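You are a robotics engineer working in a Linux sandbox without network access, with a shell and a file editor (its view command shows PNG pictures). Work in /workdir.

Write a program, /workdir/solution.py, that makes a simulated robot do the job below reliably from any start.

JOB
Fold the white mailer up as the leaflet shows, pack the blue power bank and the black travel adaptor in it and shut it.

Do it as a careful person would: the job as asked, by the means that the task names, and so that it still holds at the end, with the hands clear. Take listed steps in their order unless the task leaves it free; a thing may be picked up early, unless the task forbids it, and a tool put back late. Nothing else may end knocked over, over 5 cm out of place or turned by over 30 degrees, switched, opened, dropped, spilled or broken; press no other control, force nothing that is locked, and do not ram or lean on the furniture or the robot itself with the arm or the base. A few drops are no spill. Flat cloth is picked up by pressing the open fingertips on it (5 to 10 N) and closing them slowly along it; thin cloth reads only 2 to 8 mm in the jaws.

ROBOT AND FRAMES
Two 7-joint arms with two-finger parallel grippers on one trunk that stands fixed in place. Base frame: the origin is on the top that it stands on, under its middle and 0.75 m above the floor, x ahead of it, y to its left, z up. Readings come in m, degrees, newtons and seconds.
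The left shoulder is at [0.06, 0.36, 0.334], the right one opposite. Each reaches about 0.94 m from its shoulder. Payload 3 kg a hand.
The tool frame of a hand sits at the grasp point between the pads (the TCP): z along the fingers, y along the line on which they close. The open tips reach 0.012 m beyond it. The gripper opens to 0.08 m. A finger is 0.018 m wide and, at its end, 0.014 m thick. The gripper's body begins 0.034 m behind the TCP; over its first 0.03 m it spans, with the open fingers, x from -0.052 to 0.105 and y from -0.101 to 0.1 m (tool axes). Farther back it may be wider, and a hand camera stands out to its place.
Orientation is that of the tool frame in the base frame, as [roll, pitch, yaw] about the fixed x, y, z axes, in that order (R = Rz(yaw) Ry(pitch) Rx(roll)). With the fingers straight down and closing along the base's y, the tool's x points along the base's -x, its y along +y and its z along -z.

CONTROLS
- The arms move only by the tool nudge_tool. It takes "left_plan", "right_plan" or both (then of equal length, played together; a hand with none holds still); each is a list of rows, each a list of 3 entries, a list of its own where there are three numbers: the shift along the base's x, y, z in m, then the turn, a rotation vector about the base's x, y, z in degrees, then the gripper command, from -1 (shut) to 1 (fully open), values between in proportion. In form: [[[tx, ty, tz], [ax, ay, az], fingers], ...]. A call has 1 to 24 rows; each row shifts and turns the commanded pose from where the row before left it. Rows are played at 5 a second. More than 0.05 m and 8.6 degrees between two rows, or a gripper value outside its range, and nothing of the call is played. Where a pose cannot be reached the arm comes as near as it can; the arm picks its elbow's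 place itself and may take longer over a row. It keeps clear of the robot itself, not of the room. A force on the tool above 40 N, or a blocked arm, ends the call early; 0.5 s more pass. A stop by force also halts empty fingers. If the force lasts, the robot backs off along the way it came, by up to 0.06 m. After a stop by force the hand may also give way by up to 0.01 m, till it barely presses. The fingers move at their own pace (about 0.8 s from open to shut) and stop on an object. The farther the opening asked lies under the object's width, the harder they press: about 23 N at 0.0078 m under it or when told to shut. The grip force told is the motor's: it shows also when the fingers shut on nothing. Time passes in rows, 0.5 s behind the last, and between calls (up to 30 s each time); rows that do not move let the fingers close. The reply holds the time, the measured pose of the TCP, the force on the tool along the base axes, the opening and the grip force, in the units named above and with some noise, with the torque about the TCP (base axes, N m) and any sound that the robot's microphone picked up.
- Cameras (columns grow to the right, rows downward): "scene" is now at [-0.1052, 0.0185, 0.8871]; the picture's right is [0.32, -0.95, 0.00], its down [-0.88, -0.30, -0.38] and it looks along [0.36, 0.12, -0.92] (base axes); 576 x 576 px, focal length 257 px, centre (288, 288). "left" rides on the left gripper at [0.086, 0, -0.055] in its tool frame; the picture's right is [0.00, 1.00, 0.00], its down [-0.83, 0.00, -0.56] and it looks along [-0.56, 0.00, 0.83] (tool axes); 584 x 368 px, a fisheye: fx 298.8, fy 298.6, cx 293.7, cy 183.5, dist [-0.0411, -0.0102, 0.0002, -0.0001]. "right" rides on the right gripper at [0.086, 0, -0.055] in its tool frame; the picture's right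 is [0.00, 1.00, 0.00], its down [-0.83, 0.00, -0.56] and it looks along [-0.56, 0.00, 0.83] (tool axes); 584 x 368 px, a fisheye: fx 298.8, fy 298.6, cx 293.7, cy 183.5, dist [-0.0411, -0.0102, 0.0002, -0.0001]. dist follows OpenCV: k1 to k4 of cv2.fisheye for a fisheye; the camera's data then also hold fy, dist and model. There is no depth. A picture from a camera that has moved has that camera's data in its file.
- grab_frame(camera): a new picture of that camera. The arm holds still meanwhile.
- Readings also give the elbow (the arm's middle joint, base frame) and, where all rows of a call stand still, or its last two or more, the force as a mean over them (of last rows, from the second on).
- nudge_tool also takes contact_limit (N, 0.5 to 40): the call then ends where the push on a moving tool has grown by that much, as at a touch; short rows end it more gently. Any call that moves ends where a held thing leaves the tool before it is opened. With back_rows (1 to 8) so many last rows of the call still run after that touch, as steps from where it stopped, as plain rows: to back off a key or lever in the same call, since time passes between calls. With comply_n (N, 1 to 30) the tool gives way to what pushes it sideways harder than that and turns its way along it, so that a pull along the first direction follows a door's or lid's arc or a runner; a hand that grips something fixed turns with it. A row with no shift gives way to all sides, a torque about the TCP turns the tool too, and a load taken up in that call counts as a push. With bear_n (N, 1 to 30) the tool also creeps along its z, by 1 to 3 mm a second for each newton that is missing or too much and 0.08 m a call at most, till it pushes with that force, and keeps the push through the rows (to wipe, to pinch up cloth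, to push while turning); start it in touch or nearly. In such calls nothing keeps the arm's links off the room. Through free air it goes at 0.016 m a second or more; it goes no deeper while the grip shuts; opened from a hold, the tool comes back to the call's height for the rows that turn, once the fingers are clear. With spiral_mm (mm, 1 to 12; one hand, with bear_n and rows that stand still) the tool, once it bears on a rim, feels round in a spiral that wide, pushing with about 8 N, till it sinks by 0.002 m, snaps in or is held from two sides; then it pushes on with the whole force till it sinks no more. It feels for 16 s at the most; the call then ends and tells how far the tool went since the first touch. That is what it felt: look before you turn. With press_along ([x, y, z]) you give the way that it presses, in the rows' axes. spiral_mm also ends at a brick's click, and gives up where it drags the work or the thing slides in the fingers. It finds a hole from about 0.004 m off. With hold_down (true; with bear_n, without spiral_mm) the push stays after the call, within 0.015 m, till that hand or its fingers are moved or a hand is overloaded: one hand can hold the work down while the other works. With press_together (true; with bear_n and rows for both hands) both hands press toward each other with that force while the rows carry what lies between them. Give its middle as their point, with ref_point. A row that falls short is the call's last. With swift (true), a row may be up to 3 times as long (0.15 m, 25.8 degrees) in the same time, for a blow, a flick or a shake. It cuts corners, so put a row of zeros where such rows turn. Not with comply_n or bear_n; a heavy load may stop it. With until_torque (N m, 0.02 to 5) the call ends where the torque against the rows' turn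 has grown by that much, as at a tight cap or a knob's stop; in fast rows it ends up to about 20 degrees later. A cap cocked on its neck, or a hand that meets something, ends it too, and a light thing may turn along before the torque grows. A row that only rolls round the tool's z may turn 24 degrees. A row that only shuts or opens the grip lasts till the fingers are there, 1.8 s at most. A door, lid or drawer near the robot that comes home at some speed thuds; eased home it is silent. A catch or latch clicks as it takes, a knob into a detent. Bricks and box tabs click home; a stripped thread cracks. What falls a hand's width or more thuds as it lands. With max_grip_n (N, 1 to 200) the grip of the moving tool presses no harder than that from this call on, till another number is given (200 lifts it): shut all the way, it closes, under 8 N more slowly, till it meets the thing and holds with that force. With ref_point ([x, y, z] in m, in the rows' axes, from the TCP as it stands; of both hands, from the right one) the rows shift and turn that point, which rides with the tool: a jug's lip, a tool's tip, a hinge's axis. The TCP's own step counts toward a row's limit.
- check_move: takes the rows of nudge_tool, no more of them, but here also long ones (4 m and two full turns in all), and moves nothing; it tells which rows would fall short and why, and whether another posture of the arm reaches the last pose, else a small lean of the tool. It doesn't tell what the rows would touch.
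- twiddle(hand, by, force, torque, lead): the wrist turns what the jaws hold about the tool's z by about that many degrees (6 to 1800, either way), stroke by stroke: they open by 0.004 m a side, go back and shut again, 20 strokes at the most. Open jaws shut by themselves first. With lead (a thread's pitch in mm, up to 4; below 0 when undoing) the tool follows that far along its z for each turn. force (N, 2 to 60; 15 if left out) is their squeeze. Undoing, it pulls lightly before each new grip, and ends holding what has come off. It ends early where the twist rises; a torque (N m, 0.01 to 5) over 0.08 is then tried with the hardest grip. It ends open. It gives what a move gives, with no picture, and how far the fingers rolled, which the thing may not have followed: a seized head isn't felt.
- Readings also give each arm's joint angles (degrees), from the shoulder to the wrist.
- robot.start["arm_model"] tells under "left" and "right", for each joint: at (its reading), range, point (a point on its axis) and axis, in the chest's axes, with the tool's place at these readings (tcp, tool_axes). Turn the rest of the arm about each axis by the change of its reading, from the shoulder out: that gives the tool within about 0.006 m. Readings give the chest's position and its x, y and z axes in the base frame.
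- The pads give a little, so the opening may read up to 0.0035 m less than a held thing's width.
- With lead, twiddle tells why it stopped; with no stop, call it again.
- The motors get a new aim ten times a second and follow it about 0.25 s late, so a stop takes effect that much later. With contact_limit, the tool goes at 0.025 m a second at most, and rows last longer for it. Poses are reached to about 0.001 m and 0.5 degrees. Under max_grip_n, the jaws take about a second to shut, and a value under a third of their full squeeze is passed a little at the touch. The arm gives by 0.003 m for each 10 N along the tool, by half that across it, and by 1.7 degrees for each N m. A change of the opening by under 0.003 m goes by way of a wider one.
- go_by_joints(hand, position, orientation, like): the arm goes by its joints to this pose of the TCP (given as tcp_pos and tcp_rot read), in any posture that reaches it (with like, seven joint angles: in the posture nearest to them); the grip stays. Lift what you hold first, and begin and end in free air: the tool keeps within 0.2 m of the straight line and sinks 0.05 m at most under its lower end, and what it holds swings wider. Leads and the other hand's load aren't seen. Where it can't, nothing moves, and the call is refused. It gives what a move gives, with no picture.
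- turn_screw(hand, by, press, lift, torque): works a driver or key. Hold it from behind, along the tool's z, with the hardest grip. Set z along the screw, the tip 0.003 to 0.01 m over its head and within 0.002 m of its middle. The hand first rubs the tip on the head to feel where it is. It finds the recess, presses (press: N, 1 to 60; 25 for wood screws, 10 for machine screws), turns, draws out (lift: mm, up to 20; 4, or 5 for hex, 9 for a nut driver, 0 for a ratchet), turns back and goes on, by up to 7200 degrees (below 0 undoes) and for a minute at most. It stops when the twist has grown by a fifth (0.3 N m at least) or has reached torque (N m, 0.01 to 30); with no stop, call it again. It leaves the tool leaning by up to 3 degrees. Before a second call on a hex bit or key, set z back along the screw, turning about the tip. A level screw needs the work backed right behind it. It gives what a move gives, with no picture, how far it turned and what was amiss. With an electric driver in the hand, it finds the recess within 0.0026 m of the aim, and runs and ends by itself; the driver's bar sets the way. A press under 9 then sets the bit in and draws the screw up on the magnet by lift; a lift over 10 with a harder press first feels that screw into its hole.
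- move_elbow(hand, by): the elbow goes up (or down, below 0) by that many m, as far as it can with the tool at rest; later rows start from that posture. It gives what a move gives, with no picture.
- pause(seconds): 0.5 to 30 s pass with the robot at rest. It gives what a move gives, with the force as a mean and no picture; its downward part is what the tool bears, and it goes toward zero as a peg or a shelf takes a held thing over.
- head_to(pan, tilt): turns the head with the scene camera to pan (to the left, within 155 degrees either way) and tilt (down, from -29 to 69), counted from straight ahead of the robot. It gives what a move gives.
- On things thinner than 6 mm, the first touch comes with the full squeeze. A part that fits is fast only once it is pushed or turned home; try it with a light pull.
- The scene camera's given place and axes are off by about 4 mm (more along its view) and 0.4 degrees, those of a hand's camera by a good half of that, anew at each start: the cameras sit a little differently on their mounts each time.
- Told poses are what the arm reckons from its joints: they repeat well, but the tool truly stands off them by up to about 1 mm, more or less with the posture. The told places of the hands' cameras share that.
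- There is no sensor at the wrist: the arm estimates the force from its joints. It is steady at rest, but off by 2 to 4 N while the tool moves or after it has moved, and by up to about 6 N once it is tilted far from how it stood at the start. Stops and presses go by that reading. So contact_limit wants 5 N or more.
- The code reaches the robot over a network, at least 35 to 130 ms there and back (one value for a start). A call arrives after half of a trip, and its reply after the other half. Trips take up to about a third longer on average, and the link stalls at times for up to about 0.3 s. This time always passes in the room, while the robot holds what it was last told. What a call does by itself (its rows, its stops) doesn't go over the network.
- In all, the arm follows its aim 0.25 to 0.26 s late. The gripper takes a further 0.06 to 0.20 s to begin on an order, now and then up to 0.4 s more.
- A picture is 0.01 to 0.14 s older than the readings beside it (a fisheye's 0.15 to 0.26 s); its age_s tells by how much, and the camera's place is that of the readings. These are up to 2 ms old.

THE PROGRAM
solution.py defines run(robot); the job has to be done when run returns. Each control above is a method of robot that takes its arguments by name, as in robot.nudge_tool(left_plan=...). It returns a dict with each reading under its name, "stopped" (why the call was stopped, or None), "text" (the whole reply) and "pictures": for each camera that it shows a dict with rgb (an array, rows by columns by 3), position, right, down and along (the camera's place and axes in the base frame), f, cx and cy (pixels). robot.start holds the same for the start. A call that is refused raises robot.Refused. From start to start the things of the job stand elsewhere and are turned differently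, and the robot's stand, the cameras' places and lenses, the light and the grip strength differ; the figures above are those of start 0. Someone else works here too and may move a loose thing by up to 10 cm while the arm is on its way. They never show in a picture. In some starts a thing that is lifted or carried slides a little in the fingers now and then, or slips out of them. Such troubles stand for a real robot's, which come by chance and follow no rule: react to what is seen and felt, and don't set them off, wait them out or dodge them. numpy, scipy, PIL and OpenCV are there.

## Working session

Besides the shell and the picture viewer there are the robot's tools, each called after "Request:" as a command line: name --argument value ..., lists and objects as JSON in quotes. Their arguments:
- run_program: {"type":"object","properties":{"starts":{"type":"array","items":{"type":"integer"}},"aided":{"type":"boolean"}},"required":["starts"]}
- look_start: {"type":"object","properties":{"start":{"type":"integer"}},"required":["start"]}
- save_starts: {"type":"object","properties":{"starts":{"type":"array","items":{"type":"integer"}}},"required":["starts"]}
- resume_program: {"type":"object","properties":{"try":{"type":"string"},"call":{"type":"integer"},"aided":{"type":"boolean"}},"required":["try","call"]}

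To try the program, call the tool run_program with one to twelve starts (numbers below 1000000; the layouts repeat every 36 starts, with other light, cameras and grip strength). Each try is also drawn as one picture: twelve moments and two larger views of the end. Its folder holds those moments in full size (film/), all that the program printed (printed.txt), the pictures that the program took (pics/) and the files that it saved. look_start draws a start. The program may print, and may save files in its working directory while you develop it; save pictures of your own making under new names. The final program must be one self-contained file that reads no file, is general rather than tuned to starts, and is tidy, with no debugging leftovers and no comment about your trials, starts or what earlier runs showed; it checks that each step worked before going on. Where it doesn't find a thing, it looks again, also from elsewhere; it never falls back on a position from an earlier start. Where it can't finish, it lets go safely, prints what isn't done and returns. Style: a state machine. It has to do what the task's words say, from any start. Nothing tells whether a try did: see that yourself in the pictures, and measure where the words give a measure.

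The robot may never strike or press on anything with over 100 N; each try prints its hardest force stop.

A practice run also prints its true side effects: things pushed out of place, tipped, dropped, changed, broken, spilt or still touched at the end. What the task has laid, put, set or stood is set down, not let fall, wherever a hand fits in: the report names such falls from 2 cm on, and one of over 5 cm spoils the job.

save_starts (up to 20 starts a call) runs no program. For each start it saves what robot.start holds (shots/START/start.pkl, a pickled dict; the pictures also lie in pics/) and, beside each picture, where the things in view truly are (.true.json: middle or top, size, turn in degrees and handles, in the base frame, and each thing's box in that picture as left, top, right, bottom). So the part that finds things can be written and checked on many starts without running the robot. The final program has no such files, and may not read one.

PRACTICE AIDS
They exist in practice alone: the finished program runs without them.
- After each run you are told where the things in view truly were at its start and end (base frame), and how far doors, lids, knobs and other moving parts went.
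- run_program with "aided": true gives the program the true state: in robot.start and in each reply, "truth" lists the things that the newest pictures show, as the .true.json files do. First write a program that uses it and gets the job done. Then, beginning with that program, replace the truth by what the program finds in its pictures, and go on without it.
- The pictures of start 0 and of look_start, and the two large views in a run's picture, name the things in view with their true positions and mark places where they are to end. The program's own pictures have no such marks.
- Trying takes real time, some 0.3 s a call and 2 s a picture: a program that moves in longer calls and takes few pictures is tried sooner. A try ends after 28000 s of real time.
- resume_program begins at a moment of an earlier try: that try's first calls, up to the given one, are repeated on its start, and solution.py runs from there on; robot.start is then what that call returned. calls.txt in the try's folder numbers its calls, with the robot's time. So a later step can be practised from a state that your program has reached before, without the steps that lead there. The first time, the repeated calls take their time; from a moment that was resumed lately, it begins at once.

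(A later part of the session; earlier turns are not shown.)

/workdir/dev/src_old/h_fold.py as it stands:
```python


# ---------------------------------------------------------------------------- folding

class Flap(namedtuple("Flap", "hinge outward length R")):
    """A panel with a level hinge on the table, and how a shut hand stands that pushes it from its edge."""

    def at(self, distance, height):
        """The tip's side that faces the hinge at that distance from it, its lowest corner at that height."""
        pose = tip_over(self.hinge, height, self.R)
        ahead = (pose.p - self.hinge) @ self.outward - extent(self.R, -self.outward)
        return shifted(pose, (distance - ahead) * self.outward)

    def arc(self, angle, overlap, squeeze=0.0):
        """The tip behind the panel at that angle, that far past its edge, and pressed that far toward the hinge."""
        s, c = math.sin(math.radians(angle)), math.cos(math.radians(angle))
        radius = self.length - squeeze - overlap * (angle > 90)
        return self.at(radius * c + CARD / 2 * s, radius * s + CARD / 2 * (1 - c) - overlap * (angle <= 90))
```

```bash
cd /workdir; cat dev/src/h_fold.py
```

```text
# ---------------------------------------------------------------------------- folding

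# Where the mailer has to lie for each step, so that both arms have room and the table still bears it.
FLAT_PLACE = Place(0.052, 0, -90)
WING_PLACE = Place(0.122, 0, -90)
BACK_PLACE = Place(0.16, 0, -90)
SIDE_PLACE = {"left": Place(0.292, -0.04, -90), "right": Place(0.292, 0.075, -90)}
LAST_WALL_PLACE = Place(0.334, -0.077, -83)
PACK_PLACE = Place(0.28, 0, -90)

SPRUNG = 16  # The angle at which a panel rests after its first lift.
# Angles of a side's outer wall and of its inner wall against that, as the side is first lifted and then rolled.
SIDE_LIFT = ((3, 11), (7, 13), (10, 15), (13, 19), (16, 23), (19, 26), (25, 29), (31, 32), (38, 35), (45, 38), (50, 42))
SIDE_RAISE = ((18, 2), (22, 3), (25, 5), (27, 11), (28, 22), (33, 25), (38, 29), (45, 33), (52, 37), (62, 41), (75, 46))
SIDE_ROLL = ((87, 55), (90, 70), (90, 80), (90, 90))
# Opening, X and height of fingertips that squeeze a side; they rise as its tabs ride up on the bottom.
SIDE_SQUEEZE = ((0.04, 0.0755, 0.033), (0.032, 0.0795, 0.033), (0.024, 0.0835, 0.032), (0.02, 0.085, 0.0335),
                (0.016, 0.087, 0.0355), (0.012, 0.0885, 0.0375), (0.0085, 0.0895, 0.039))
# Slope of the lid, distance of the rear fingertip from its hinge, and opening, as the lid is shut.
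LID_SHUT = ((133, 0.11, 0.044), (133, 0.103, 0.044), (133, 0.095, 0.048), (133, 0.085, 0.052), (134, 0.077, 0.052),
            (139, 0.07, 0.052), (143, 0.066, 0.052), (148, 0.065, 0.052), (154, 0.065, 0.052), (157, 0.065, 0.058))
LID_HOME = ((159, 0.065, 0.066), (161, 0.065, 0.073), (164, 0.066, 0.08), (172, 0.066, 0.08), (178, 0.066, 0.08),
            (183, 0.066, 0.08))


def slope(degrees):
    return heading(degrees)[:2]


def side_edge(outer, inner, length=0.07):
    """X and height of the point on the outside of an inner wall that lies that far from its hinge."""
    return (vec(0.093, CARD / 2) + 0.073 * slope(outer) + 0.007 * slope(outer + inner / 2)
            + length * slope(outer + inner) + CARD / 2 * slope(outer + inner - 90))


def lifted(shape, hand):
    """Whether a finger gets behind the free edge of a side."""
    outer, top, inner = (shape.angles[name] for name in of(hand, SIDE_PARTS))
    return side_edge(outer, top + inner)[1] > 0.043


def near(place, goal, distance=0.012, angle=3.0):
    return place.apart(goal) < distance and abs(wrap(place.yaw - goal.yaw)) < angle


class Flap(namedtuple("Flap", "hinge outward length R")):
    """A panel with a level hinge on the table, and how a shut hand stands that pushes it from its edge."""

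    def at(self, distance, height):
        """The tip's side that faces the hinge at that distance from it, its lowest corner at that height."""
        pose = tip_over(self.hinge, height, self.R)
        ahead = (pose.p - self.hinge) @ self.outward - extent(self.R, -self.outward)
        return shifted(pose, (distance - ahead) * self.outward)

    def beyond(self, gap, height):
        return self.at(self.length + gap, height)

    def arc(self, angle, overlap, squeeze=0.0):
        """The tip behind the panel at that angle, that far past its edge, and pressed that far toward the hinge."""
        c, s = slope(angle)
        radius = self.length - squeeze - overlap * (angle > 90)
        return self.at(radius * c + CARD / 2 * s, radius * s + CARD / 2 * (1 - c) - overlap * (angle <= 90))


class Folder:
    """The folds of the mailer. Card springs back, so each crease is bent well past where it is to stay."""

    def __init__(self, rig, eyes):
        self.rig, self.eyes = rig, eyes

    def approach(self, hand, pose, opening):
        """Hovers over a pose and makes sure that the mailer is still where it was."""
        self.rig.hover(hand, pose, opening)
        self.eyes.confirm(hand)

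    def hold_down(self, hand, pose, opening, depth=0.005):
        self.rig.rest(OTHER[hand])
        self.approach(hand, pose, opening)
        self.rig.press(hand, pose, depth)

    def pinch(self, hand, pose, **options):
        rig = self.rig
        rig.opening[hand] = 0.01
        rig.must({hand: pose}, step=0.003)
        rig.grip(hand, 0, **options)
        if not 0.0012 < rig.gap(hand) < 0.006:
            raise Trouble("the fingers missed the card")

    # ------------------------------------------------------------------------ panels with a level hinge

    def prise(self, flaps, give=0.0):
        """Lifts flat panels by pushing on their cut edges, so that they stay far enough up for a finger.

        The push follows the mailer as far as that may give way. Gives the flaps as they were felt.
        """
        rig = self.rig
        heights = rig.seat({hand: flap.beyond(0.008, 0) for hand, flap in flaps.items()})
        if len(flaps) == 1:
            (hand, flap), = flaps.items()
            error = rig.find_edge(hand, flap.beyond(0, heights[hand]), flap.outward)
            flaps = {hand: flap._replace(hinge=flap.hinge + error)}
        rig.must({hand: flap.beyond(-0.003, heights[hand]) for hand, flap in flaps.items()}, step=0.002, wait=1)
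        rig.must({hand: [flap.arc(angle, -heights[hand], 0.003 + give * min(1, angle / 20)) for angle in np.linspace(2, 47, 10)]
                  for hand, flap in flaps.items()})
        rig.must({hand: [flap.arc(47, 0, -0.006), flap.beyond(0.01, 0.6 * flap.length)]
                  for hand, flap in flaps.items()}, step=0.012)
        return flaps

    def bend(self, flaps, start, top, overlap):
        """Pushes raised panels over to the top angle, with the tips at last that far past their edges."""
        rig = self.rig
        start = min(start, 80)
        rig.must({hand: [flap.arc(start, -0.02, -0.008), flap.arc(start, 0.011, -0.007)]
                  for hand, flap in flaps.items()}, step=0.012)
        up = np.r_[np.linspace(start, min(top, 90), math.ceil((90 - start) / 7) + 1), np.arange(top, 95, -6.0)[::-1]]
        rig.must({hand: [flap.arc(angle, np.interp(angle, (90, 120, max(top, 121)), (0.011, 0.013, overlap)),
                                  0.002 * (angle < 110)) for angle in up] for hand, flap in flaps.items()})
        rig.dwell()
        rig.must({hand: [flap.arc(angle, np.interp(angle, (120, max(top, 121)), (0.013, overlap)))
                         for angle in np.arange(top - 10, 0.55 * top - 25, -10)] for hand, flap in flaps.items()})

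    def fold_flap(self, hand, flap, angle, top, overlap=0.013, give=0.0):
        self.rig.hover(hand, flap.beyond(0.008, 0), 0)
        if angle < 13:
            flap = self.prise({hand: flap}, give)[hand]
        else:
            self.rig.descend({hand: flap.arc(min(angle, 80), 0, -0.008)}, 0.02)
        self.bend({hand: flap}, max(angle, SPRUNG), top, overlap)

    def crease_tuck(self, shape):
        """The tuck flap is left springy: pressing on the front wall, it keeps the lid shut."""
        box = shape.place
        self.hold_down("left", tip_over(box.at(-0.068, 0.12), CARD, attitude(box.yaw + 18)), 0.04)
        flap = Flap(box.at(0.04, 0.254), heading(box.yaw + 90), 0.0665, attitude(box.yaw + 180))
        self.fold_flap("right", flap, shape.angles["tuck"], 112)
        self.rig.leave(*HANDS, over=0.05)

    def crease_wings(self, shape, hands):
        """Two flat wings are prised against each other; else one is folded while the other hand holds the lid."""
        rig, box = self.rig, shape.place
        broad = {hand: Flap(box.at(-SIDE[hand] * 0.082, 0.206), heading(box.yaw + 90 + 90 * SIDE[hand]), 0.063,
                            attitude(box.yaw + 90)) for hand in HANDS}
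        narrow = {hand: flap._replace(R=attitude(box.yaw + 90 - 90 * SIDE[hand])) for hand, flap in broad.items()}
        if max(shape.angles[hand + " wing"] for hand in HANDS) < 9:
            rig.hover("left", broad["left"].beyond(0.008, 0), 0)
            self.approach("right", broad["right"].beyond(0.008, 0), 0)
            self.prise(broad)
            self.bend(narrow, SPRUNG, 154, 0.024)
        else:
            hand, other = hands[0], OTHER[hands[0]]
            self.hold_down(other, tip_over(box.at(-SIDE[other] * 0.075, 0.09), CARD,
                                           attitude(box.yaw + 90 - 70 * SIDE[other])), 0)
            self.fold_flap(hand, narrow[hand], shape.angles[hand + " wing"], 154, 0.024)
        rig.leave(*HANDS, over=0.05)

    def crease_front(self, shape):
        """The wall is lifted with the left hand close to its hinge, and bent over with that hand out of its way."""
        rig, box, front = self.rig, shape.place, shape.angles["front"]
        Y, lean, top = (-0.032, 0, 76) if front < 22 else (0.042, 4, 143)
        self.hold_down("left", tip_over(box.at(-0.121, Y), CARD, attitude(box.yaw - 90, lean, box.yaw - 90)), OPEN, 0.007)
        flap = Flap(box.at(0.025, -0.0615), heading(box.yaw - 90), 0.0725, attitude(box.yaw + 180))
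        self.fold_flap("right", flap, front, top, give=0.002)
        rig.leave("right", over=0.05)
        rig.rest("right")
        # The push may have crept the mailer toward the table's edge.
        rig.by("left", 0.003 * UP, step=0.002)
        rig.by("left", vec(np.clip(SIDE_PLACE["left"].x - 0.005 - box.x, -0.015, 0), 0, 0), step=0.003)
        rig.leave("left", over=0.05)

    # ------------------------------------------------------------------------ the back wall, by a wing of the lid

    @staticmethod
    def on_wing(box, back, short=0.0):
        """The right hand on the right wing, with the back wall at an angle and the lid level."""
        Y, z = vec(0.0615, CARD / 2) + (0.0725 - short) * slope(back) + (0.037, 0.03)
        return Pose(box.at(0.082, Y, z), attitude(box.yaw + 90))

    def take_wing(self, shape):
        rig, pose = self.rig, self.on_wing(shape.place, shape.angles["back"])
        self.approach("right", pose, 0.03)
        rig.descend({"right": pose}, 0.05)
        rig.must({"right": pose}, step=0.015)
        self.pinch("right", pose)

    def drop_wing(self, goal, back):
        rig = self.rig
        rig.must({"right": self.on_wing(goal, back)}, step=0.012)
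        self.eyes.expect(goal)
        rig.grip("right", 0.03)
        rig.leave("right", over=0.06)

    def crease_back(self, shape):
        """The wing cranks the back wall over, the left hand making way for it, and then takes the mailer forward."""
        rig, box, back = self.rig, BACK_PLACE, shape.angles["back"]
        close, aside = (tip_over(box.at(-0.058, Y), CARD, attitude(box.yaw + 90)) for Y in (0.016, -0.034))

        def crank(start, end):
            angles = np.linspace(start, end, math.ceil(abs(end - start) / 6.5) + 1)[1:]
            rig.must({"right": [self.on_wing(box, angle, 0.001) for angle in angles]})

        rig.rest("right")
        rig.hover("left", aside, 0.04)
        self.take_wing(shape)
        rig.must({"right": self.on_wing(box, back)}, step=0.01)
        self.eyes.expect(box)
        if back < 30:
            rig.press("left", close, 0.006)
            crank(back, 88)
            back = 36
            crank(88, back)
            rig.by("left", 0.012 * UP, step=0.006)
        rig.press("left", aside, 0.0055)
        for start, end in ((back, 90), (90, 76)):
            crank(start, 138)
            rig.dwell()
            crank(138, end)
        rig.leave("left")
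        self.drop_wing(SIDE_PLACE["left"], 72)

    # ------------------------------------------------------------------------ carrying by the front wall

    @staticmethod
    def on_front(box, X, lean=0.0):
        return tip_over(box.at(X, -0.0615 - lean), 0.056, attitude(box.yaw + 180))

    def take_front(self, shape, X):
        rig = self.rig
        start = self.on_front(shape.place, X, 0.05 * slope(shape.angles["front"])[0])
        rig.rest("left")
        self.approach("right", start, 0.03)
        rig.descend({"right": start}, 0.03)
        rig.must({"right": start}, step=0.015)
        self.pinch("right", self.on_front(shape.place, X), max_grip_n=200)

    def drop_front(self, goal, X):
        rig = self.rig
        rig.move({"right": self.on_front(goal, X)}, step=0.01)
        self.eyes.expect(goal)
        rig.grip("right", 0.03)
        rig.leave("right")

    def carry(self, shape, goal):
        if shape.angles["front"] > 60:
            self.take_front(shape, 0.03)
            self.drop_front(goal, 0.03)
        else:
            self.rig.rest("left")
            self.take_wing(shape)
            self.drop_wing(goal, shape.angles["back"])

    # ------------------------------------------------------------------------ the ears

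    def turn_ear(self, shape, hand, wall):
        """On a back ear the hand leans out, so that it passes the lid's wing."""
        rig, box = self.rig, shape.place
        sx, sy = -SIDE[hand], 1 if wall == "back" else -1

        def fork(angle, lean_out=0.0):
            c, s = slope(angle)
            along = sx * c * heading(box.yaw) - sy * s * heading(box.yaw + 90)
            lean = np.interp(angle, (50, 120), (0, 16)) if wall == "back" else 0
            point = box.at(sx * 0.09, sy * (0.0615 + lean_out)) + (0.049 if wall == "back" else 0.042) * along
            return tip_over(point, 0.05 - 0.009 * slope(lean)[1], attitude(bearing(-along), lean, bearing(along)))

        start = max(shape.angles["%s %s ear" % (hand, wall)], 0)
        rig.hover(hand, fork(start, 0.012), 0.05)
        rig.descend({hand: fork(start, 0.012)}, 0.035)
        rig.must({hand: shifted(fork(start, 0.012), 0.002 * UP)}, step=0.02)
        self.pinch(hand, fork(start), max_grip_n=12)
        rig.must({hand: [fork(angle) for angle in np.arange(153, start, -8.0)[::-1]]}, wait=1)
        rig.dwell()
        rig.must({hand: [fork(angle) for angle in np.linspace(153, 88, 9)]})
        rig.grip(hand, 0.02, max_grip_n=200)
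        rig.leave(hand, over=0.04)

    def turn_ears(self, shape, hand, walls):
        box, other = shape.place, OTHER[hand]
        X = 0.175 if other == "right" else -0.155
        self.hold_down(other, tip_over(box.at(X, 0.04), CARD, attitude(box.yaw + 90 - 90 * SIDE[other])), 0)
        for wall in walls:
            self.turn_ear(shape, hand, wall)
        self.rig.leave(other, over=0.01)

    def gather_ears(self, box):
        """The left hand draws both left ears together, which stands the front and back walls up and holds the box."""
        rig = self.rig
        steps = [(opening, tip_over(box.at(-0.092, Y), z, attitude(box.yaw + turn))) for opening, Y, z, turn in (
            (0.044, 0.004, 0.07, 6), (0.036, 0.003, 0.068, 9), (0.028, 0.002, 0.066, 12), (0.02, 0.002, 0.063, 15),
            (0.012, 0.002, 0.06, 18), (0.006, 0.002, 0.057, 18), (0, 0.002, 0.056, 18))]
        rig.rest("right")
        self.approach("left", steps[0][1], steps[0][0])
        rig.descend({"left": steps[0][1]}, 0.012)
        for rig.opening["left"], pose in steps:
            rig.must({"left": pose}, step=0.002, wait=1)

    # ------------------------------------------------------------------------ the side walls

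    def lift_side(self, box, hand):
        """Prises a side up on one corner of the fingertip, gets the other corner below its edge and creases it."""
        rig, sx = self.rig, -SIDE[hand]
        upright, outward = attitude(box.yaw + 90 + 90 * sx), sx * heading(box.yaw)
        radial = bearing(box.at(sx * 0.25) - FOOT[hand])
        first = upright.T @ (-0.009 * outward - 0.0145 * heading(box.yaw + 90)) + TIP * UP

        def touching(corner, Y, X, z, yaw, lean):
            R = about(heading(radial + 90), lean) @ about(UP, -sx * yaw) @ upright
            return Pose(box.at(sx * X, Y, z) - R @ corner, R)

        def on_first(X, z, yaw=6, lean=0):
            return touching(first, -0.0145, X, z, yaw, lean)

        height = rig.seat({hand: on_first(0.251, 0)})[hand]
        box = box.moved(rig.find_edge(hand, on_first(0.243, height), outward))
        rig.must({hand: on_first(0.24, height)}, step=0.001, wait=1)
        lift = [side_edge(0, angle, 0.0665) + (0, height) for angle in (1, 3, 6, 10)]
        rig.must({hand: [on_first(*point) for point in lift]})
        X, z = lift[-1]
        flush = on_first(X, z, 0, 15)
        second = flush.R.T @ (box.at(sx * X, 0.0145, z) - flush.p)
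        rig.must({hand: [on_first(X, z, 6, lean) for lean in (4, 8, 12, 15, 15)] + [on_first(X, z, 3, 15), flush]
                  + [touching(second, 0.0145, X, z, yaw, lean) for yaw, lean in (
                      (-3, 15), (-5, 15), (-5, 15), (-5, 11), (-5, 7), (-5, 3), (-5, 0), (0, 0))]})
        path = [side_edge(*angles) + (-0.0035 if angles[0] < 20 else -0.002, height) for angles in SIDE_LIFT]
        rig.must({hand: [touching(second, 0.0145, X, z, 0, 0) for X, z in path]}, step=0.01)
        rig.dwell(2)
        rig.must({hand: [on_first(0.19, 0.125, 0), on_first(0.24, 0.18, 0)]}, step=0.015)
        return box

    @staticmethod
    def astride_side(box, hand, X, z):
        return tip_over(box.at(-SIDE[hand] * X, 0.004), z, attitude(box.yaw + 90))

    def roll_side(self, box, hand):
        """One finger raises a side that has been lifted and rolls its inner wall over the ears."""
        rig = self.rig

        def face(X, z):
            return self.astride_side(box, hand, X + 0.0145 + rig.opening[hand] / 2, z)

        def behind(outer, inner, squeeze=0.0):
            over = outer + inner > 90
            X, z = side_edge(outer, inner, 0.07 - 0.015 * over)
            return face(X - squeeze, z - 0.015 * (not over))

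        rig.must({hand: [face(0.245, 0.08), face(0.25, 0.04)]}, step=0.015)
        rig.must({hand: [behind(*angles, 0.001) for angles in SIDE_RAISE]}, step=0.012)
        for rig.opening[hand] in (0.016, 0.032, 0.048, 0.065):
            rig.must({hand: behind(*SIDE_RAISE[-1], 0.001)})
        rig.must({hand: [behind(*angles) for angles in SIDE_ROLL] + [face(0.033, 0.063)]}, step=0.008)
        for rig.opening[hand] in (0.056, 0.048):
            rig.must({hand: face(0.033, 0.063)})

    def catch_side(self, box, hand, outer):
        """A side that has been rolled and has sprung open again is raised by the lower finger of a leaning hand."""
        rig, outward = self.rig, -SIDE[hand] * heading(box.yaw)

        def behind(angle, gap, lean):
            X, z = vec(0.093, CARD / 2) + 0.0615 * slope(angle) + (0.0025 + gap) * slope(angle - 90)
            R = attitude(box.yaw + 90, lean, bearing(outward))
            across = R[:, 1] * np.sign(R[:, 1] @ outward)
            return Pose(box.at(0, 0.004, z) + X * outward - TIP * R[:, 2] - rig.opening[hand] / 2 * across, R)

        rig.opening[hand] = 0.07
        start = behind(outer, 0.016, 28)
        over = shifted(start, -0.045 * start.R[:, 2])
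        rig.hover(hand, over, 0.07)
        rig.descend({hand: over}, 0)
        rig.must({hand: start}, step=0.008)
        for angle, rig.opening[hand] in zip(np.linspace(outer, 80, 4), (0.07, 0.063, 0.056, 0.048)):
            rig.must({hand: behind(angle, 0, 28)}, step=0.006)
        rig.must({hand: [behind(90, 0, lean) for lean in (28, 21, 14, 7, 0)]}, step=0.006)

    def squeeze_side(self, box, hand):
        """The fingers go down astride a side that is rolled over, and close on it."""
        rig = self.rig
        rig.must({hand: self.astride_side(box, hand, 0.0715, 0.033)}, step=0.005)
        rig.clicks = 0
        for rig.opening[hand], X, z in SIDE_SQUEEZE:
            rig.must({hand: self.astride_side(box, hand, X, z)}, step=0.002, wait=1 if rig.opening[hand] > 0.022 else 2)
        self.squeeze_home(box, hand)

    def squeeze_home(self, box, hand):
        """With the fingers astride a side: squeezes it and pushes it down till both tabs have clicked."""
        rig = self.rig
        for force in (7, 12, 20, 9):
            rig.opening[hand] = 0.014
            rig.must({hand: self.astride_side(box, hand, 0.0895, 0.039)}, step=0.003, wait=2)
            if rig.clicks >= 2:
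                break
            rig.opening[hand] = 0
            rig.must({hand: self.astride_side(box, hand, 0.0885, 0.039)}, wait=4, max_grip_n=force)
            for z in (0.034, 0.031, 0.029, 0.027, 0.025):
                if rig.clicks < 2 and rig.force(hand)[2] < 22:
                    rig.move({hand: self.astride_side(box, hand, 0.0885, z)}, step=0.002, wait=1)
        rig.grip(hand, 0.03, max_grip_n=200)
        rig.leave(hand, over=0.055)

    def squeeze_again(self, shape, hand):
        """For a side that stands, though its tabs were not heard."""
        pose = self.astride_side(shape.place, hand, 0.0835, 0.039)
        self.rig.rest(OTHER[hand])
        self.approach(hand, pose, 0.045)
        self.rig.descend({hand: pose}, 0.045)
        self.rig.must({hand: pose}, step=0.008)
        self.squeeze_home(shape.place, hand)

    def look_at_side(self, box, hand):
        self.rig.hover(hand, tip_over(box.at(-SIDE[hand] * 0.26), 0, attitude(box.yaw + 90 - 90 * SIDE[hand])), 0)
        self.eyes.expect(box)
        return self.eyes.glance(hand)

    def fold_side(self, box, hand):
        """Goes on with a side from where it stands: flat, lifted, or rolled and sprung open."""
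        shape = self.look_at_side(box, hand)
        if not lifted(shape, hand):
            shape = self.look_at_side(self.lift_side(shape.place, hand), hand)
        if not lifted(shape, hand):
            raise Trouble("the side did not stay up")
        outer, top, inner = (shape.angles[name] for name in of(hand, SIDE_PARTS))
        if outer > 30 and top + inner > 70:
            self.catch_side(shape.place, hand, outer)
        else:
            self.roll_side(shape.place, hand)
        self.squeeze_side(shape.place, hand)

    def fold_right_side(self, shape):
        self.gather_ears(shape.place)
        self.fold_side(shape.place, "right")
        self.rig.leave("left")

    def fold_left_side(self, shape):
        rig = self.rig
        self.take_front(shape, 0.07)
        try:
            hold = self.on_front(LAST_WALL_PLACE, 0.07)
            rig.must({"right": hold}, step=0.01)
            rig.must({"right": shifted(hold, -0.003 * UP)}, step=0.001)
            self.fold_side(LAST_WALL_PLACE, "left")
        finally:
            rig.let_go("left")
            rig.rest("left")
            self.drop_front(PACK_PLACE, 0.07)

    # ------------------------------------------------------------------------ the lid

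    def raise_lid(self, box, start):
        """Creases the lid till it rests half shut; the finger slides toward the hinge, so that the mailer does not tip."""
        rig, R = self.rig, attitude(box.yaw + 90, 20, box.yaw + 90)

        def behind(angle, gap):
            past = angle > 70
            distance = np.interp(angle, (80, 105, 130, 150), (0.11, 0.1, 0.089, 0.083)) if past else 0.1215
            Y, z = (LID_HINGE + distance * slope(angle) + CARD / 2 * slope(angle - 90)
                    + 0.0103 * slope(-20) + TIP * past * slope(70))
            return Pose(box.at(0, Y + gap, z), R)

        self.approach("right", shifted(behind(start, 0.04), 0.06 * UP), 0)
        rig.must({"right": [behind(start, 0.04), behind(start, 0.015)]}, step=0.02)
        rig.must({"right": [behind(start, 0)] + [behind(angle, -0.002) for angle in np.arange(140, start, -5)[::-1]]},
                 step=0.012)
        for angle in (147, 154, 161, 168):
            rig.must({"right": behind(angle, 0)}, step=0.006)
            if rig.force("right")[2] > 18:
                raise Trouble("the lid met something")
        rig.dwell()
        rig.must({"right": [behind(angle, 0) for angle in np.arange(160, 105, -8)]})
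        rig.must({"right": [behind(112, 0.015), shifted(behind(112, 0.015), 0.07 * UP)]}, step=0.02)

    def tuck_lid(self, box, start):
        """Astride the lid's front crease, one right finger pushes the lid down and the other steers the tuck flap in.

        Meanwhile the left fingers stand behind the back wall, or the flap would push the mailer away.
        """
        rig = self.rig

        def astride(angle, distance):
            Y, z = LID_HINGE + distance * slope(angle) + CARD / 2 * slope(angle - 90)
            return tip_over(box.at(0, Y - rig.opening["right"] / 2), z, attitude(box.yaw + 180))

        def behind(X, gap, height):
            return tip_over(box.at(X, 0.07 + gap), 0.058 + height, attitude(box.yaw - 90, 38, box.yaw + 90))

        def follow(steps):
            for angle, distance, rig.opening["right"] in steps:
                rig.must({"right": astride(max(angle, start + 3), distance)}, step=0.006)
                if rig.force("right")[2] > 18 and angle < 175:
                    raise Trouble("the lid met something")

        rig.opening["right"] = LID_SHUT[0][2]
        first = shifted(astride(start, 0.12), 0.008 * heading(box.yaw + 90))
        rig.hover("left", behind(-0.19, 0.035, 0.05), 0.05)
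        rig.must({"left": behind(-0.19, 0.035, 0.05)})
        self.approach("right", shifted(first, 0.055 * UP), LID_SHUT[0][2])
        rig.must({"right": shifted(first, 0.055 * UP)}, wait=3)
        rig.must({"right": shifted(first, -0.006 * UP)}, step=0.008)
        follow(LID_SHUT[:1])
        try:
            rig.must({"left": [behind(-0.08, 0.035, 0.035), behind(0, 0.03, 0.02), behind(0, 0.015, 0)]}, step=0.02)
            rig.must({"left": behind(0, -0.001, 0)}, step=0.004)
            follow(LID_SHUT[1:])
        finally:
            rig.move({"left": [behind(0, 0.03, 0.005), behind(-0.08, 0.05, 0.035), behind(-0.19, 0.05, 0.05)]}, step=0.02)
        follow(LID_HOME)
        rig.dwell()
        rig.by("right", 0.03 * UP, step=0.006)
        rig.leave(*HANDS)

    def press_lid(self, box):
        pose = tip_over(box.at(0, -0.035), 0.0755, attitude(box.yaw + 180))
        self.approach("right", pose, 0)
        self.rig.descend({"right": pose}, 0.035)
        self.rig.move({"right": shifted(pose, -0.004 * UP)}, step=0.004)
        self.rig.dwell()
        self.rig.leave("right")

    def work_lid(self, shape):
        """Does the next thing that the lid needs."""
        start = shape.angles["back"] + shape.angles["lid"]
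        self.rig.rest("left")
        if start < 105:
            self.raise_lid(shape.place, start - 3)
        elif start < 155:
            self.tuck_lid(shape.place, start)
        else:
            self.press_lid(shape.place)
```

```bash
cd /workdir; cat dev/src/a_geo.py dev/src/b_arm.py
```

```text
import itertools
import math
import re
from collections import namedtuple

import cv2
import numpy as np
from scipy.spatial.transform import Rotation

# ---------------------------------------------------------------------------- geometry

Pose = namedtuple("Pose", "p R")
HANDS = ("left", "right")
SIDE = {"left": 1, "right": -1}
OTHER = {"left": "right", "right": "left"}
UP = np.array([0.0, 0.0, 1.0])
DOWN = np.diag([-1.0, 1.0, -1.0])
TIP = 0.0124
TIP_CORNERS = np.array([(x, y, TIP) for x in (-0.009, 0.009) for y in (-0.0145, 0.0145)])


class Trouble(Exception):
    """A step that did not work."""


def vec(*values):
    return np.array(values, float)


def heading(degrees):
    return vec(math.cos(math.radians(degrees)), math.sin(math.radians(degrees)), 0)


def bearing(v):
    return math.degrees(math.atan2(v[1], v[0]))


def wrap(degrees, middle=0.0):
    return (degrees - middle + 180) % 360 - 180 + middle


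def about(axis, degrees):
    return Rotation.from_rotvec(np.asarray(axis) * degrees, degrees=True).as_matrix()


def turned(v, degrees):
    """Plane vectors turned about the origin; broadcasts."""
    c, s = np.cos(np.radians(degrees)), np.sin(np.radians(degrees))
    return np.stack([c * v[..., 0] - s * v[..., 1], s * v[..., 0] + c * v[..., 1]], -1)


def attitude(yaw, lean=0.0, toward=0.0):
    """Fingers down with the camera on the side opposite to yaw, the wrist leaning toward a bearing."""
    return about(heading(toward + 90), lean) @ about(UP, yaw) @ DOWN


def extent(R, direction):
    """How far the shut fingertips stand out from the TCP along a direction."""
    return float((TIP_CORNERS @ R.T @ direction).max())


def tip_over(point, height, R):
    """The pose with the shut fingertips over a point and their lowest corner at a height."""
    p = vec(point[0], point[1], 0) - R[:, 2] * TIP
    p[2] = height + extent(R, -UP)
    return Pose(p, R)


def shifted(pose, shift):
    return Pose(pose.p + shift, pose.R)


def between(a, b):
    """The shift and the turn that lead from one pose to another."""
    return b.p - a.p, Rotation.from_matrix(b.R @ a.R.T).as_rotvec(degrees=True)


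# ---------------------------------------------------------------------------- model of the arms

FOOT = {"left": vec(0.06, 0.36, 0), "right": vec(0.06, -0.36, 0)}
JOINT_LOW = vec(-164, -99, -164, 6, -164, -33, -209)
JOINT_HIGH = vec(164, 99, 164, 174, 164, 179, 119)
LINKS = ((0, 0.333, 0), (0, 0, -90), (0, 0.316, 90), (0.0825, 0, 90), (-0.0825, 0.384, -90), (0, 0, 90),
         (0.088, 0, 90))
# Capsules (link, end, end, radius); link 7 is the tool frame.
CAPSULES = ((0, (0, 0, -0.27), (0, 0, -0.2), 0.075), (0, (0, 0, -0.15), (0, 0, 0), 0.06),
            (0, (0, -0.07, 0), (0, 0.07, 0), 0.06), (2, (0, 0, -0.22), (0, 0, -0.07), 0.06),
            (2, (0.0825, -0.06, 0), (0.0825, 0.06, 0), 0.055), (4, (0, 0, -0.32), (0, 0, -0.2), 0.055),
            (4, (0, -0.04, -0.2), (0, -0.085, -0.05), 0.04), (4, (0, 0, 0), (0, -0.08, 0), 0.05),
            (5, (0.088, -0.01, 0), (0.088, 0.04, 0), 0.046), (6, (0, 0, 0.06), (0, 0, 0.09), 0.045),
            (7, (0, -0.075, -0.068), (0, 0.075, -0.068), 0.034), (7, (0.04, 0, -0.09), (0.088, 0, -0.062), 0.022))
BALLS_EACH = 5
WRIST_BALLS = slice(6 * BALLS_EACH, None)
POST = np.array([(0, 0, 0.02, 0.05)] + [(x, 0, 0.085, 0.032) for x in (-0.08, -0.04, 0, 0.025, 0.048)]
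                + [(-0.16 * (z - 0.1), 0, z, 0.022) for z in np.arange(0.12, 0.85, 0.03)])


def link_frames(hand, q):
    m = -SIDE[hand]
    angles = np.radians([m * q[0], q[1], m * q[2], -q[3], m * q[4], 180 - q[5], m * q[6] + 180])
    frame, frames = np.eye(4), []
    frame[:3, 3] = FOOT[hand] + 0.001 * UP
    for (a, d, twist), angle in zip(LINKS, angles):
        ct, st = math.cos(math.radians(twist)), math.sin(math.radians(twist))
        c, s = math.cos(angle), math.sin(angle)
        frame = frame @ np.array([[c, -s, 0, a], [s * ct, c * ct, -st, -st * d], [s * st, c * st, ct, ct * d],
                                  [0, 0, 0, 1]])
        frames.append(frame)
    tool = frame.copy()
    tool[:3, 3] += 0.2072 * frame[:3, 2]
    return frames + [tool]


def polar(hand, pose):
    """A pose as seen from the arm's foot: bearing, radius, height, twist of the hand and its lean."""
    offset = pose.p - FOOT[hand]
    azimuth = bearing(offset)
    R = about(UP, -azimuth) @ pose.R
    axis = np.cross(UP, -R[:, 2])
    lean = axis * math.degrees(math.acos(np.clip(-R[2, 2], -1, 1))) / max(np.linalg.norm(axis), 1e-9)
    level = about(lean, -1) @ R
    twist = wrap(bearing(-level[:, 0]), -45 * SIDE[hand])
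    return vec(azimuth, math.hypot(*offset[:2]), pose.p[2], twist, lean[0], lean[1])


def from_polar(hand, values):
    azimuth, radius, height, twist, lean_x, lean_y = values
    R = about(UP, azimuth) @ about(vec(lean_x, lean_y, 0), 1) @ about(UP, twist) @ DOWN
    return Pose(FOOT[hand] + radius * heading(azimuth) + height * UP, R)


def posture(hand, pose):
    """Joint angles with the elbow up that reach a pose, or None."""
    m = -SIDE[hand]
    azimuth, _, _, twist, _, _ = polar(hand, pose)
    q = vec(m * azimuth, 15, 0, 145, 0, 20, np.clip(-m * twist, -205, 115))
    for i in range(40):
        frames = link_frames(hand, q)
        tool = frames[7]
        error = np.r_[pose.p - tool[:3, 3], 0.3 * Rotation.from_matrix(pose.R @ tool[:3, :3].T).as_rotvec()]
        if i > 8 and np.linalg.norm(error) < 1e-4:
            return q
        axes = np.array([f[:3, 2] for f in frames[:7]]) * vec(m, 1, m, -1, m, -1, m)[:, None]
        arms = tool[:3, 3] - np.array([f[:3, 3] for f in frames[:7]])
        jacobian = np.vstack([np.cross(axes, arms).T, 0.3 * axes.T])
        inverse = jacobian.T @ np.linalg.inv(jacobian @ jacobian.T + 1e-5 * np.eye(6))
        change = np.degrees(inverse @ error)
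        if i < 8:
            change -= 0.6 * (np.eye(7) - inverse @ jacobian) @ (q * vec(0, 0, 1, 0, 1, 0, 0))
        q = np.clip(q + change * min(1, 20 / max(np.abs(change).max(), 1e-9)), JOINT_LOW, JOINT_HIGH)
    return None


def balls(hand, q):
    """The arm as balls: rows of x, y, z, radius."""
    frames, rows = link_frames(hand, q), []
    for link, a, b, radius in CAPSULES:
        points = np.linspace(a, b, BALLS_EACH) @ frames[link][:3, :3].T + frames[link][:3, 3]
        rows.append(np.c_[points, np.full(BALLS_EACH, radius)])
    return np.vstack(rows)


def gap_between(a, b):
    return float((np.linalg.norm(a[:, None, :3] - b[None, :, :3], axis=2) - a[:, None, 3] - b[None, :, 3]).min())


def clearance(hand, q, other_q):
    """The least room between an arm and its own foot, the post and the other arm."""
    own = balls(hand, q)
    return min(gap_between(own[WRIST_BALLS], own[:3 * BALLS_EACH]), gap_between(own, POST),
               gap_between(own, balls(OTHER[hand], other_q)) - 0.015)


# ---------------------------------------------------------------------------- moving the arms

OPEN = 0.08
HOVER = 0.2
ROOMY = 0.33


def above(hand, pose, height):
    """The place at a height over a pose, moved away from the arm's foot where it would be cramped."""
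    x, y, _ = pose.p - FOOT[hand]
    if math.hypot(x, y) < ROOMY and (x > 0.09 or pose.p[1] * SIDE[hand] > 0.1):
        x, y = (math.sqrt(ROOMY ** 2 - y ** 2), y) if abs(y) < 0.25 else vec(x, y) * ROOMY / math.hypot(x, y)
    return Pose(FOOT[hand] + (x, y, height), pose.R)


def rest_pose(hand):
    return Pose(FOOT[hand] + vec(0.36, 0, 0.26), attitude(0))


REST_POSTURE = {hand: posture(hand, rest_pose(hand)) for hand in HANDS}


class Rig:
    """Keeps track of the commanded poses and turns paths of poses into rows."""

    def __init__(self, robot):
        self.robot = robot
        self.reading = robot.start
        self.aim = {hand: self.pose(hand) for hand in HANDS}
        self.opening = {hand: self.gap(hand) for hand in HANDS}
        self.walls = (vec(-1, -1), vec(1, 1))
        self.clicks = 0

    def call(self, name, **arguments):
        reply = getattr(self.robot, name)(**arguments)
        if "time_s" in reply:
            self.reading = reply
            self.clicks += reply["text"].count("click")
        return reply

    def pose(self, hand):
        R = Rotation.from_euler("xyz", self.reading[hand + "_tcp_rot"], degrees=True).as_matrix()
        return Pose(vec(*self.reading[hand + "_tcp_pos"]), R)

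    def joints(self, hand):
        return vec(*self.reading[hand + "_joint angles"])

    def force(self, hand):
        return vec(*self.reading[hand + "_contact_force"])

    def gap(self, hand):
        return self.reading[hand + "_finger_gap"]

    def spaced(self, paths, step):
        """The paths cut into poses that lie no more than a row apart."""
        poses = {hand: [self.aim[hand]] for hand in paths}
        for i in range(max(len(path) for path in paths.values())):
            moves = {hand: between(poses[hand][-1], path[min(i, len(path) - 1)]) for hand, path in paths.items()}
            count = max(1, *(math.ceil(max(np.linalg.norm(shift) / step, np.linalg.norm(turn) / 8.4) - 1e-6)
                             for shift, turn in moves.values()))
            for hand, (shift, turn) in moves.items():
                p, R = poses[hand][-1]
                poses[hand] += [Pose(p + shift * k / count, about(turn, k / count) @ R) for k in range(1, count + 1)]
        return {hand: path[1:] for hand, path in poses.items()}

    def play(self, poses, options):
        """Plays poses as rows; gives the number of the row at which it stopped, or None."""
        count = len(next(iter(poses.values())))
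        size = math.ceil(count / math.ceil(count / 24))
        for first in range(0, count, size):
            plans = {}
            for hand, path in poses.items():
                part = [self.aim[hand]] + path[first:first + size]
                fingers = float(np.clip(2 * self.opening[hand] / OPEN - 1, -1, 1))
                plans[hand + "_plan"] = [[v.tolist() for v in between(a, b)] + [fingers] for a, b in zip(part, part[1:])]
                self.aim[hand] = part[-1]
            reply = self.call("nudge_tool", **plans, **options)
            if reply["stopped"] or "out of reach" in reply["text"]:
                self.aim.update({hand: self.pose(hand) for hand in (HANDS if reply["stopped"] else poses)})
                row = re.search(r"in row (\d+)", reply["stopped"] or "")
                return first + (int(row.group(1)) if row else size) - 1
        return None

    def move(self, paths, step=0.048, wait=0, **options):
        """Plays a pose or a list of poses for each hand named; False if it was stopped or fell short.

        A hand that stands by takes up its press again after a stop. After a mere jolt the rest is tried more slowly.
        """
        paths = {hand: [path] if isinstance(path, Pose) else path for hand, path in paths.items()}
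        standing = {hand: self.aim[hand] for hand in HANDS if hand not in paths}
        for attempt in range(3):
            poses = {hand: path + path[-1:] * wait for hand, path in self.spaced(paths, step).items()}
            row = self.play(poses, options)
            if row is None:
                return True
            reason = self.reading["stopped"] or ""
            jolt = "passed its limit" in reason and max(np.linalg.norm(self.force(hand)) for hand in HANDS) < 30
            for hand, press in standing.items():
                for _ in range(3):
                    if np.linalg.norm(self.aim[hand].p - press.p) > 0.0005:
                        self.play(self.spaced({hand: [press]}, 0.0015), {})
            if "contact_limit" in options or not (jolt or "left the tool" in reason):
                break
            off = sum(np.linalg.norm([pose.p - self.aim[hand].p for pose in path[:row + 1]], axis=1)
                      for hand, path in poses.items())
            paths = {hand: path[int(np.argmin(off)):] for hand, path in poses.items()}
            step = min(step, 0.02) / 2
        return False

    def must(self, paths, **options):
        if not self.move(paths, **options):
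            raise Trouble("a move was stopped or fell short")

    def feel(self, hand, pose, step=0.001, limit=5):
        """Moves a hand toward a pose; True if it touched something on the way."""
        return not self.move({hand: pose}, step=step, contact_limit=limit)

    def find_edge(self, hand, touching, outward):
        """Feels for an edge that the hand should meet at a pose; gives how much farther out it is."""
        for _ in range(3):
            if not self.feel(hand, shifted(touching, -0.008 * outward)):
                raise Trouble("the finger missed an edge")
            error = (self.pose(hand).p - touching.p) @ outward
            if error < 0.0025:
                break
        return error * outward

    def grip(self, hand, opening, **options):
        self.opening[hand] = opening
        self.move({hand: self.aim[hand]}, **options)

    def dwell(self, seconds=3):
        self.call("pause", seconds=seconds)

    def by(self, hand, shift, **options):
        return self.move({hand: shifted(self.aim[hand], shift)}, **options)

    def travel(self, hand, goal):
        """Takes a hand through free air by its joints, which also puts its elbow right."""
        q = posture(hand, goal)
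        if q is None:
            raise Trouble("the %s hand does not reach there" % hand)
        if np.linalg.norm(self.aim[hand].p - goal.p) > 0.002 or np.abs(q - self.joints(hand)).max() > 8:
            try:
                reply = self.call("go_by_joints", hand=hand, position=goal.p.tolist(), like=q.tolist(),
                                  orientation=Rotation.from_matrix(goal.R).as_euler("xyz", degrees=True).tolist())
                self.aim[hand] = self.pose(hand) if reply["stopped"] else goal
            except self.robot.Refused:
                self.swing(hand, goal)
        if np.linalg.norm(self.pose(hand).p - goal.p) > 0.005:
            self.must({hand: goal}, step=0.03)

    def passage(self, hand, goal):
        """The least room that an arm has on its way to a pose."""
        q = posture(hand, goal)
        way = [] if q is None else np.linspace(self.joints(hand), q, 9)[1:]
        return min((clearance(hand, step, self.joints(OTHER[hand])) for step in way), default=-1.0)

    def spread(self, goals):
        """Takes both hands to their poses, first the one that has more room."""
        for hand in sorted(goals, key=lambda name: -self.passage(name, goals[name])):
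            if self.passage(hand, goals[hand]) < -0.012:
                self.rest(hand)
            self.travel(hand, goals[hand])

    def swing(self, hand, goal):
        """Takes a hand round its own foot."""
        ends = polar(hand, self.aim[hand]), polar(hand, goal)
        self.must({hand: [from_polar(hand, values) for values in np.linspace(*ends, 16)[1:]]})

    def hover(self, hand, pose, opening):
        self.opening[hand] = opening
        self.travel(hand, above(hand, pose, max(HOVER, pose.p[2] + 0.03)))

    def descend(self, poses, over):
        """Brings hovering hands down to that far over their poses."""
        self.must({hand: [above(hand, pose, min(self.aim[hand].p[2], pose.p[2] + over + 0.02)),
                          shifted(pose, over * UP)] for hand, pose in poses.items()}, step=0.025)

    def leave(self, *hands, over=0.03):
        """Lifts hands straight up by that much, and then on to where they hover."""
        paths = {}
        for hand in hands:
            pose = self.aim[hand]
            clear = pose.p[2] + over + 0.02
            if pose.p[2] < HOVER - 0.01:
                paths[hand] = [shifted(pose, over / 2 * UP), shifted(pose, over * UP), above(hand, pose, clear),
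                               above(hand, pose, max(HOVER, clear))]
        if paths:
            self.must(paths)

    def rest(self, *hands):
        for hand in hands:
            self.travel(hand, rest_pose(hand))

    def press(self, hand, pose, depth=0.005):
        """Holds card down under fingertips that are to stand on it at a pose."""
        self.descend({hand: pose}, 0.003)
        self.must({hand: shifted(pose, -depth * UP)}, step=0.0015)

    def seat(self, poses):
        """Feels for the table under fingertips and sets them just clear of it; gives their heights."""
        self.descend(poses, 0.003)
        self.must({hand: shifted(pose, -0.003 * UP) for hand, pose in poses.items()}, step=0.001, wait=2)
        felt = {hand: self.pose(hand).p[2] - pose.p[2] for hand, pose in poses.items()}
        if max(felt.values()) > 0.002:
            raise Trouble("a fingertip came down on something")
        heights = {hand: (height if height > -0.002 else 0.0004) + 0.0008 for hand, height in felt.items()}
        self.must({hand: shifted(pose, heights[hand] * UP) for hand, pose in poses.items()}, wait=1)
        return heights

    def let_go(self, *hands):
        """Opens what is pinched and takes the hands up."""
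        for hand in hands:
            if self.aim[hand].p[2] < HOVER - 0.01:
                if self.gap(hand) > 0.0015:
                    self.grip(hand, min(OPEN, self.gap(hand) + 0.016), max_grip_n=200)
                self.by(hand, 0.04 * UP, step=0.01)
                self.move({hand: above(hand, self.aim[hand], max(HOVER, self.aim[hand].p[2]))}, step=0.025)

    def ease(self, hand, pose):
        """How far a pose keeps from the joints' ends and from the rest of the robot: 1 is ample, under 0 too little."""
        q = posture(hand, pose)
        if q is None:
            return -1.0
        joints = min((q - JOINT_LOW).min(), (JOINT_HIGH - q).min() + 2, (q[5] + 9) * 1.2, (100 - abs(q[4])) / 2)
        room = clearance(hand, q, REST_POSTURE[OTHER[hand]])
        body = balls(hand, q)
        walls = (np.minimum(body[:, :2] - self.walls[0], self.walls[1] - body[:, :2]) - body[:, 3:]).min()
        return min(1.0, (joints - 4) / 12, (room - 0.012) / 0.03, walls / 0.02)

    def can_work(self, hand, *poses):
        """Whether a hand comes down on the first of these poses and reaches them all with ease."""
        way = (above(hand, poses[0], HOVER), shifted(poses[0], 0.06 * UP))
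        return all(self.ease(hand, pose) > 0.3 for pose in poses + way)
```

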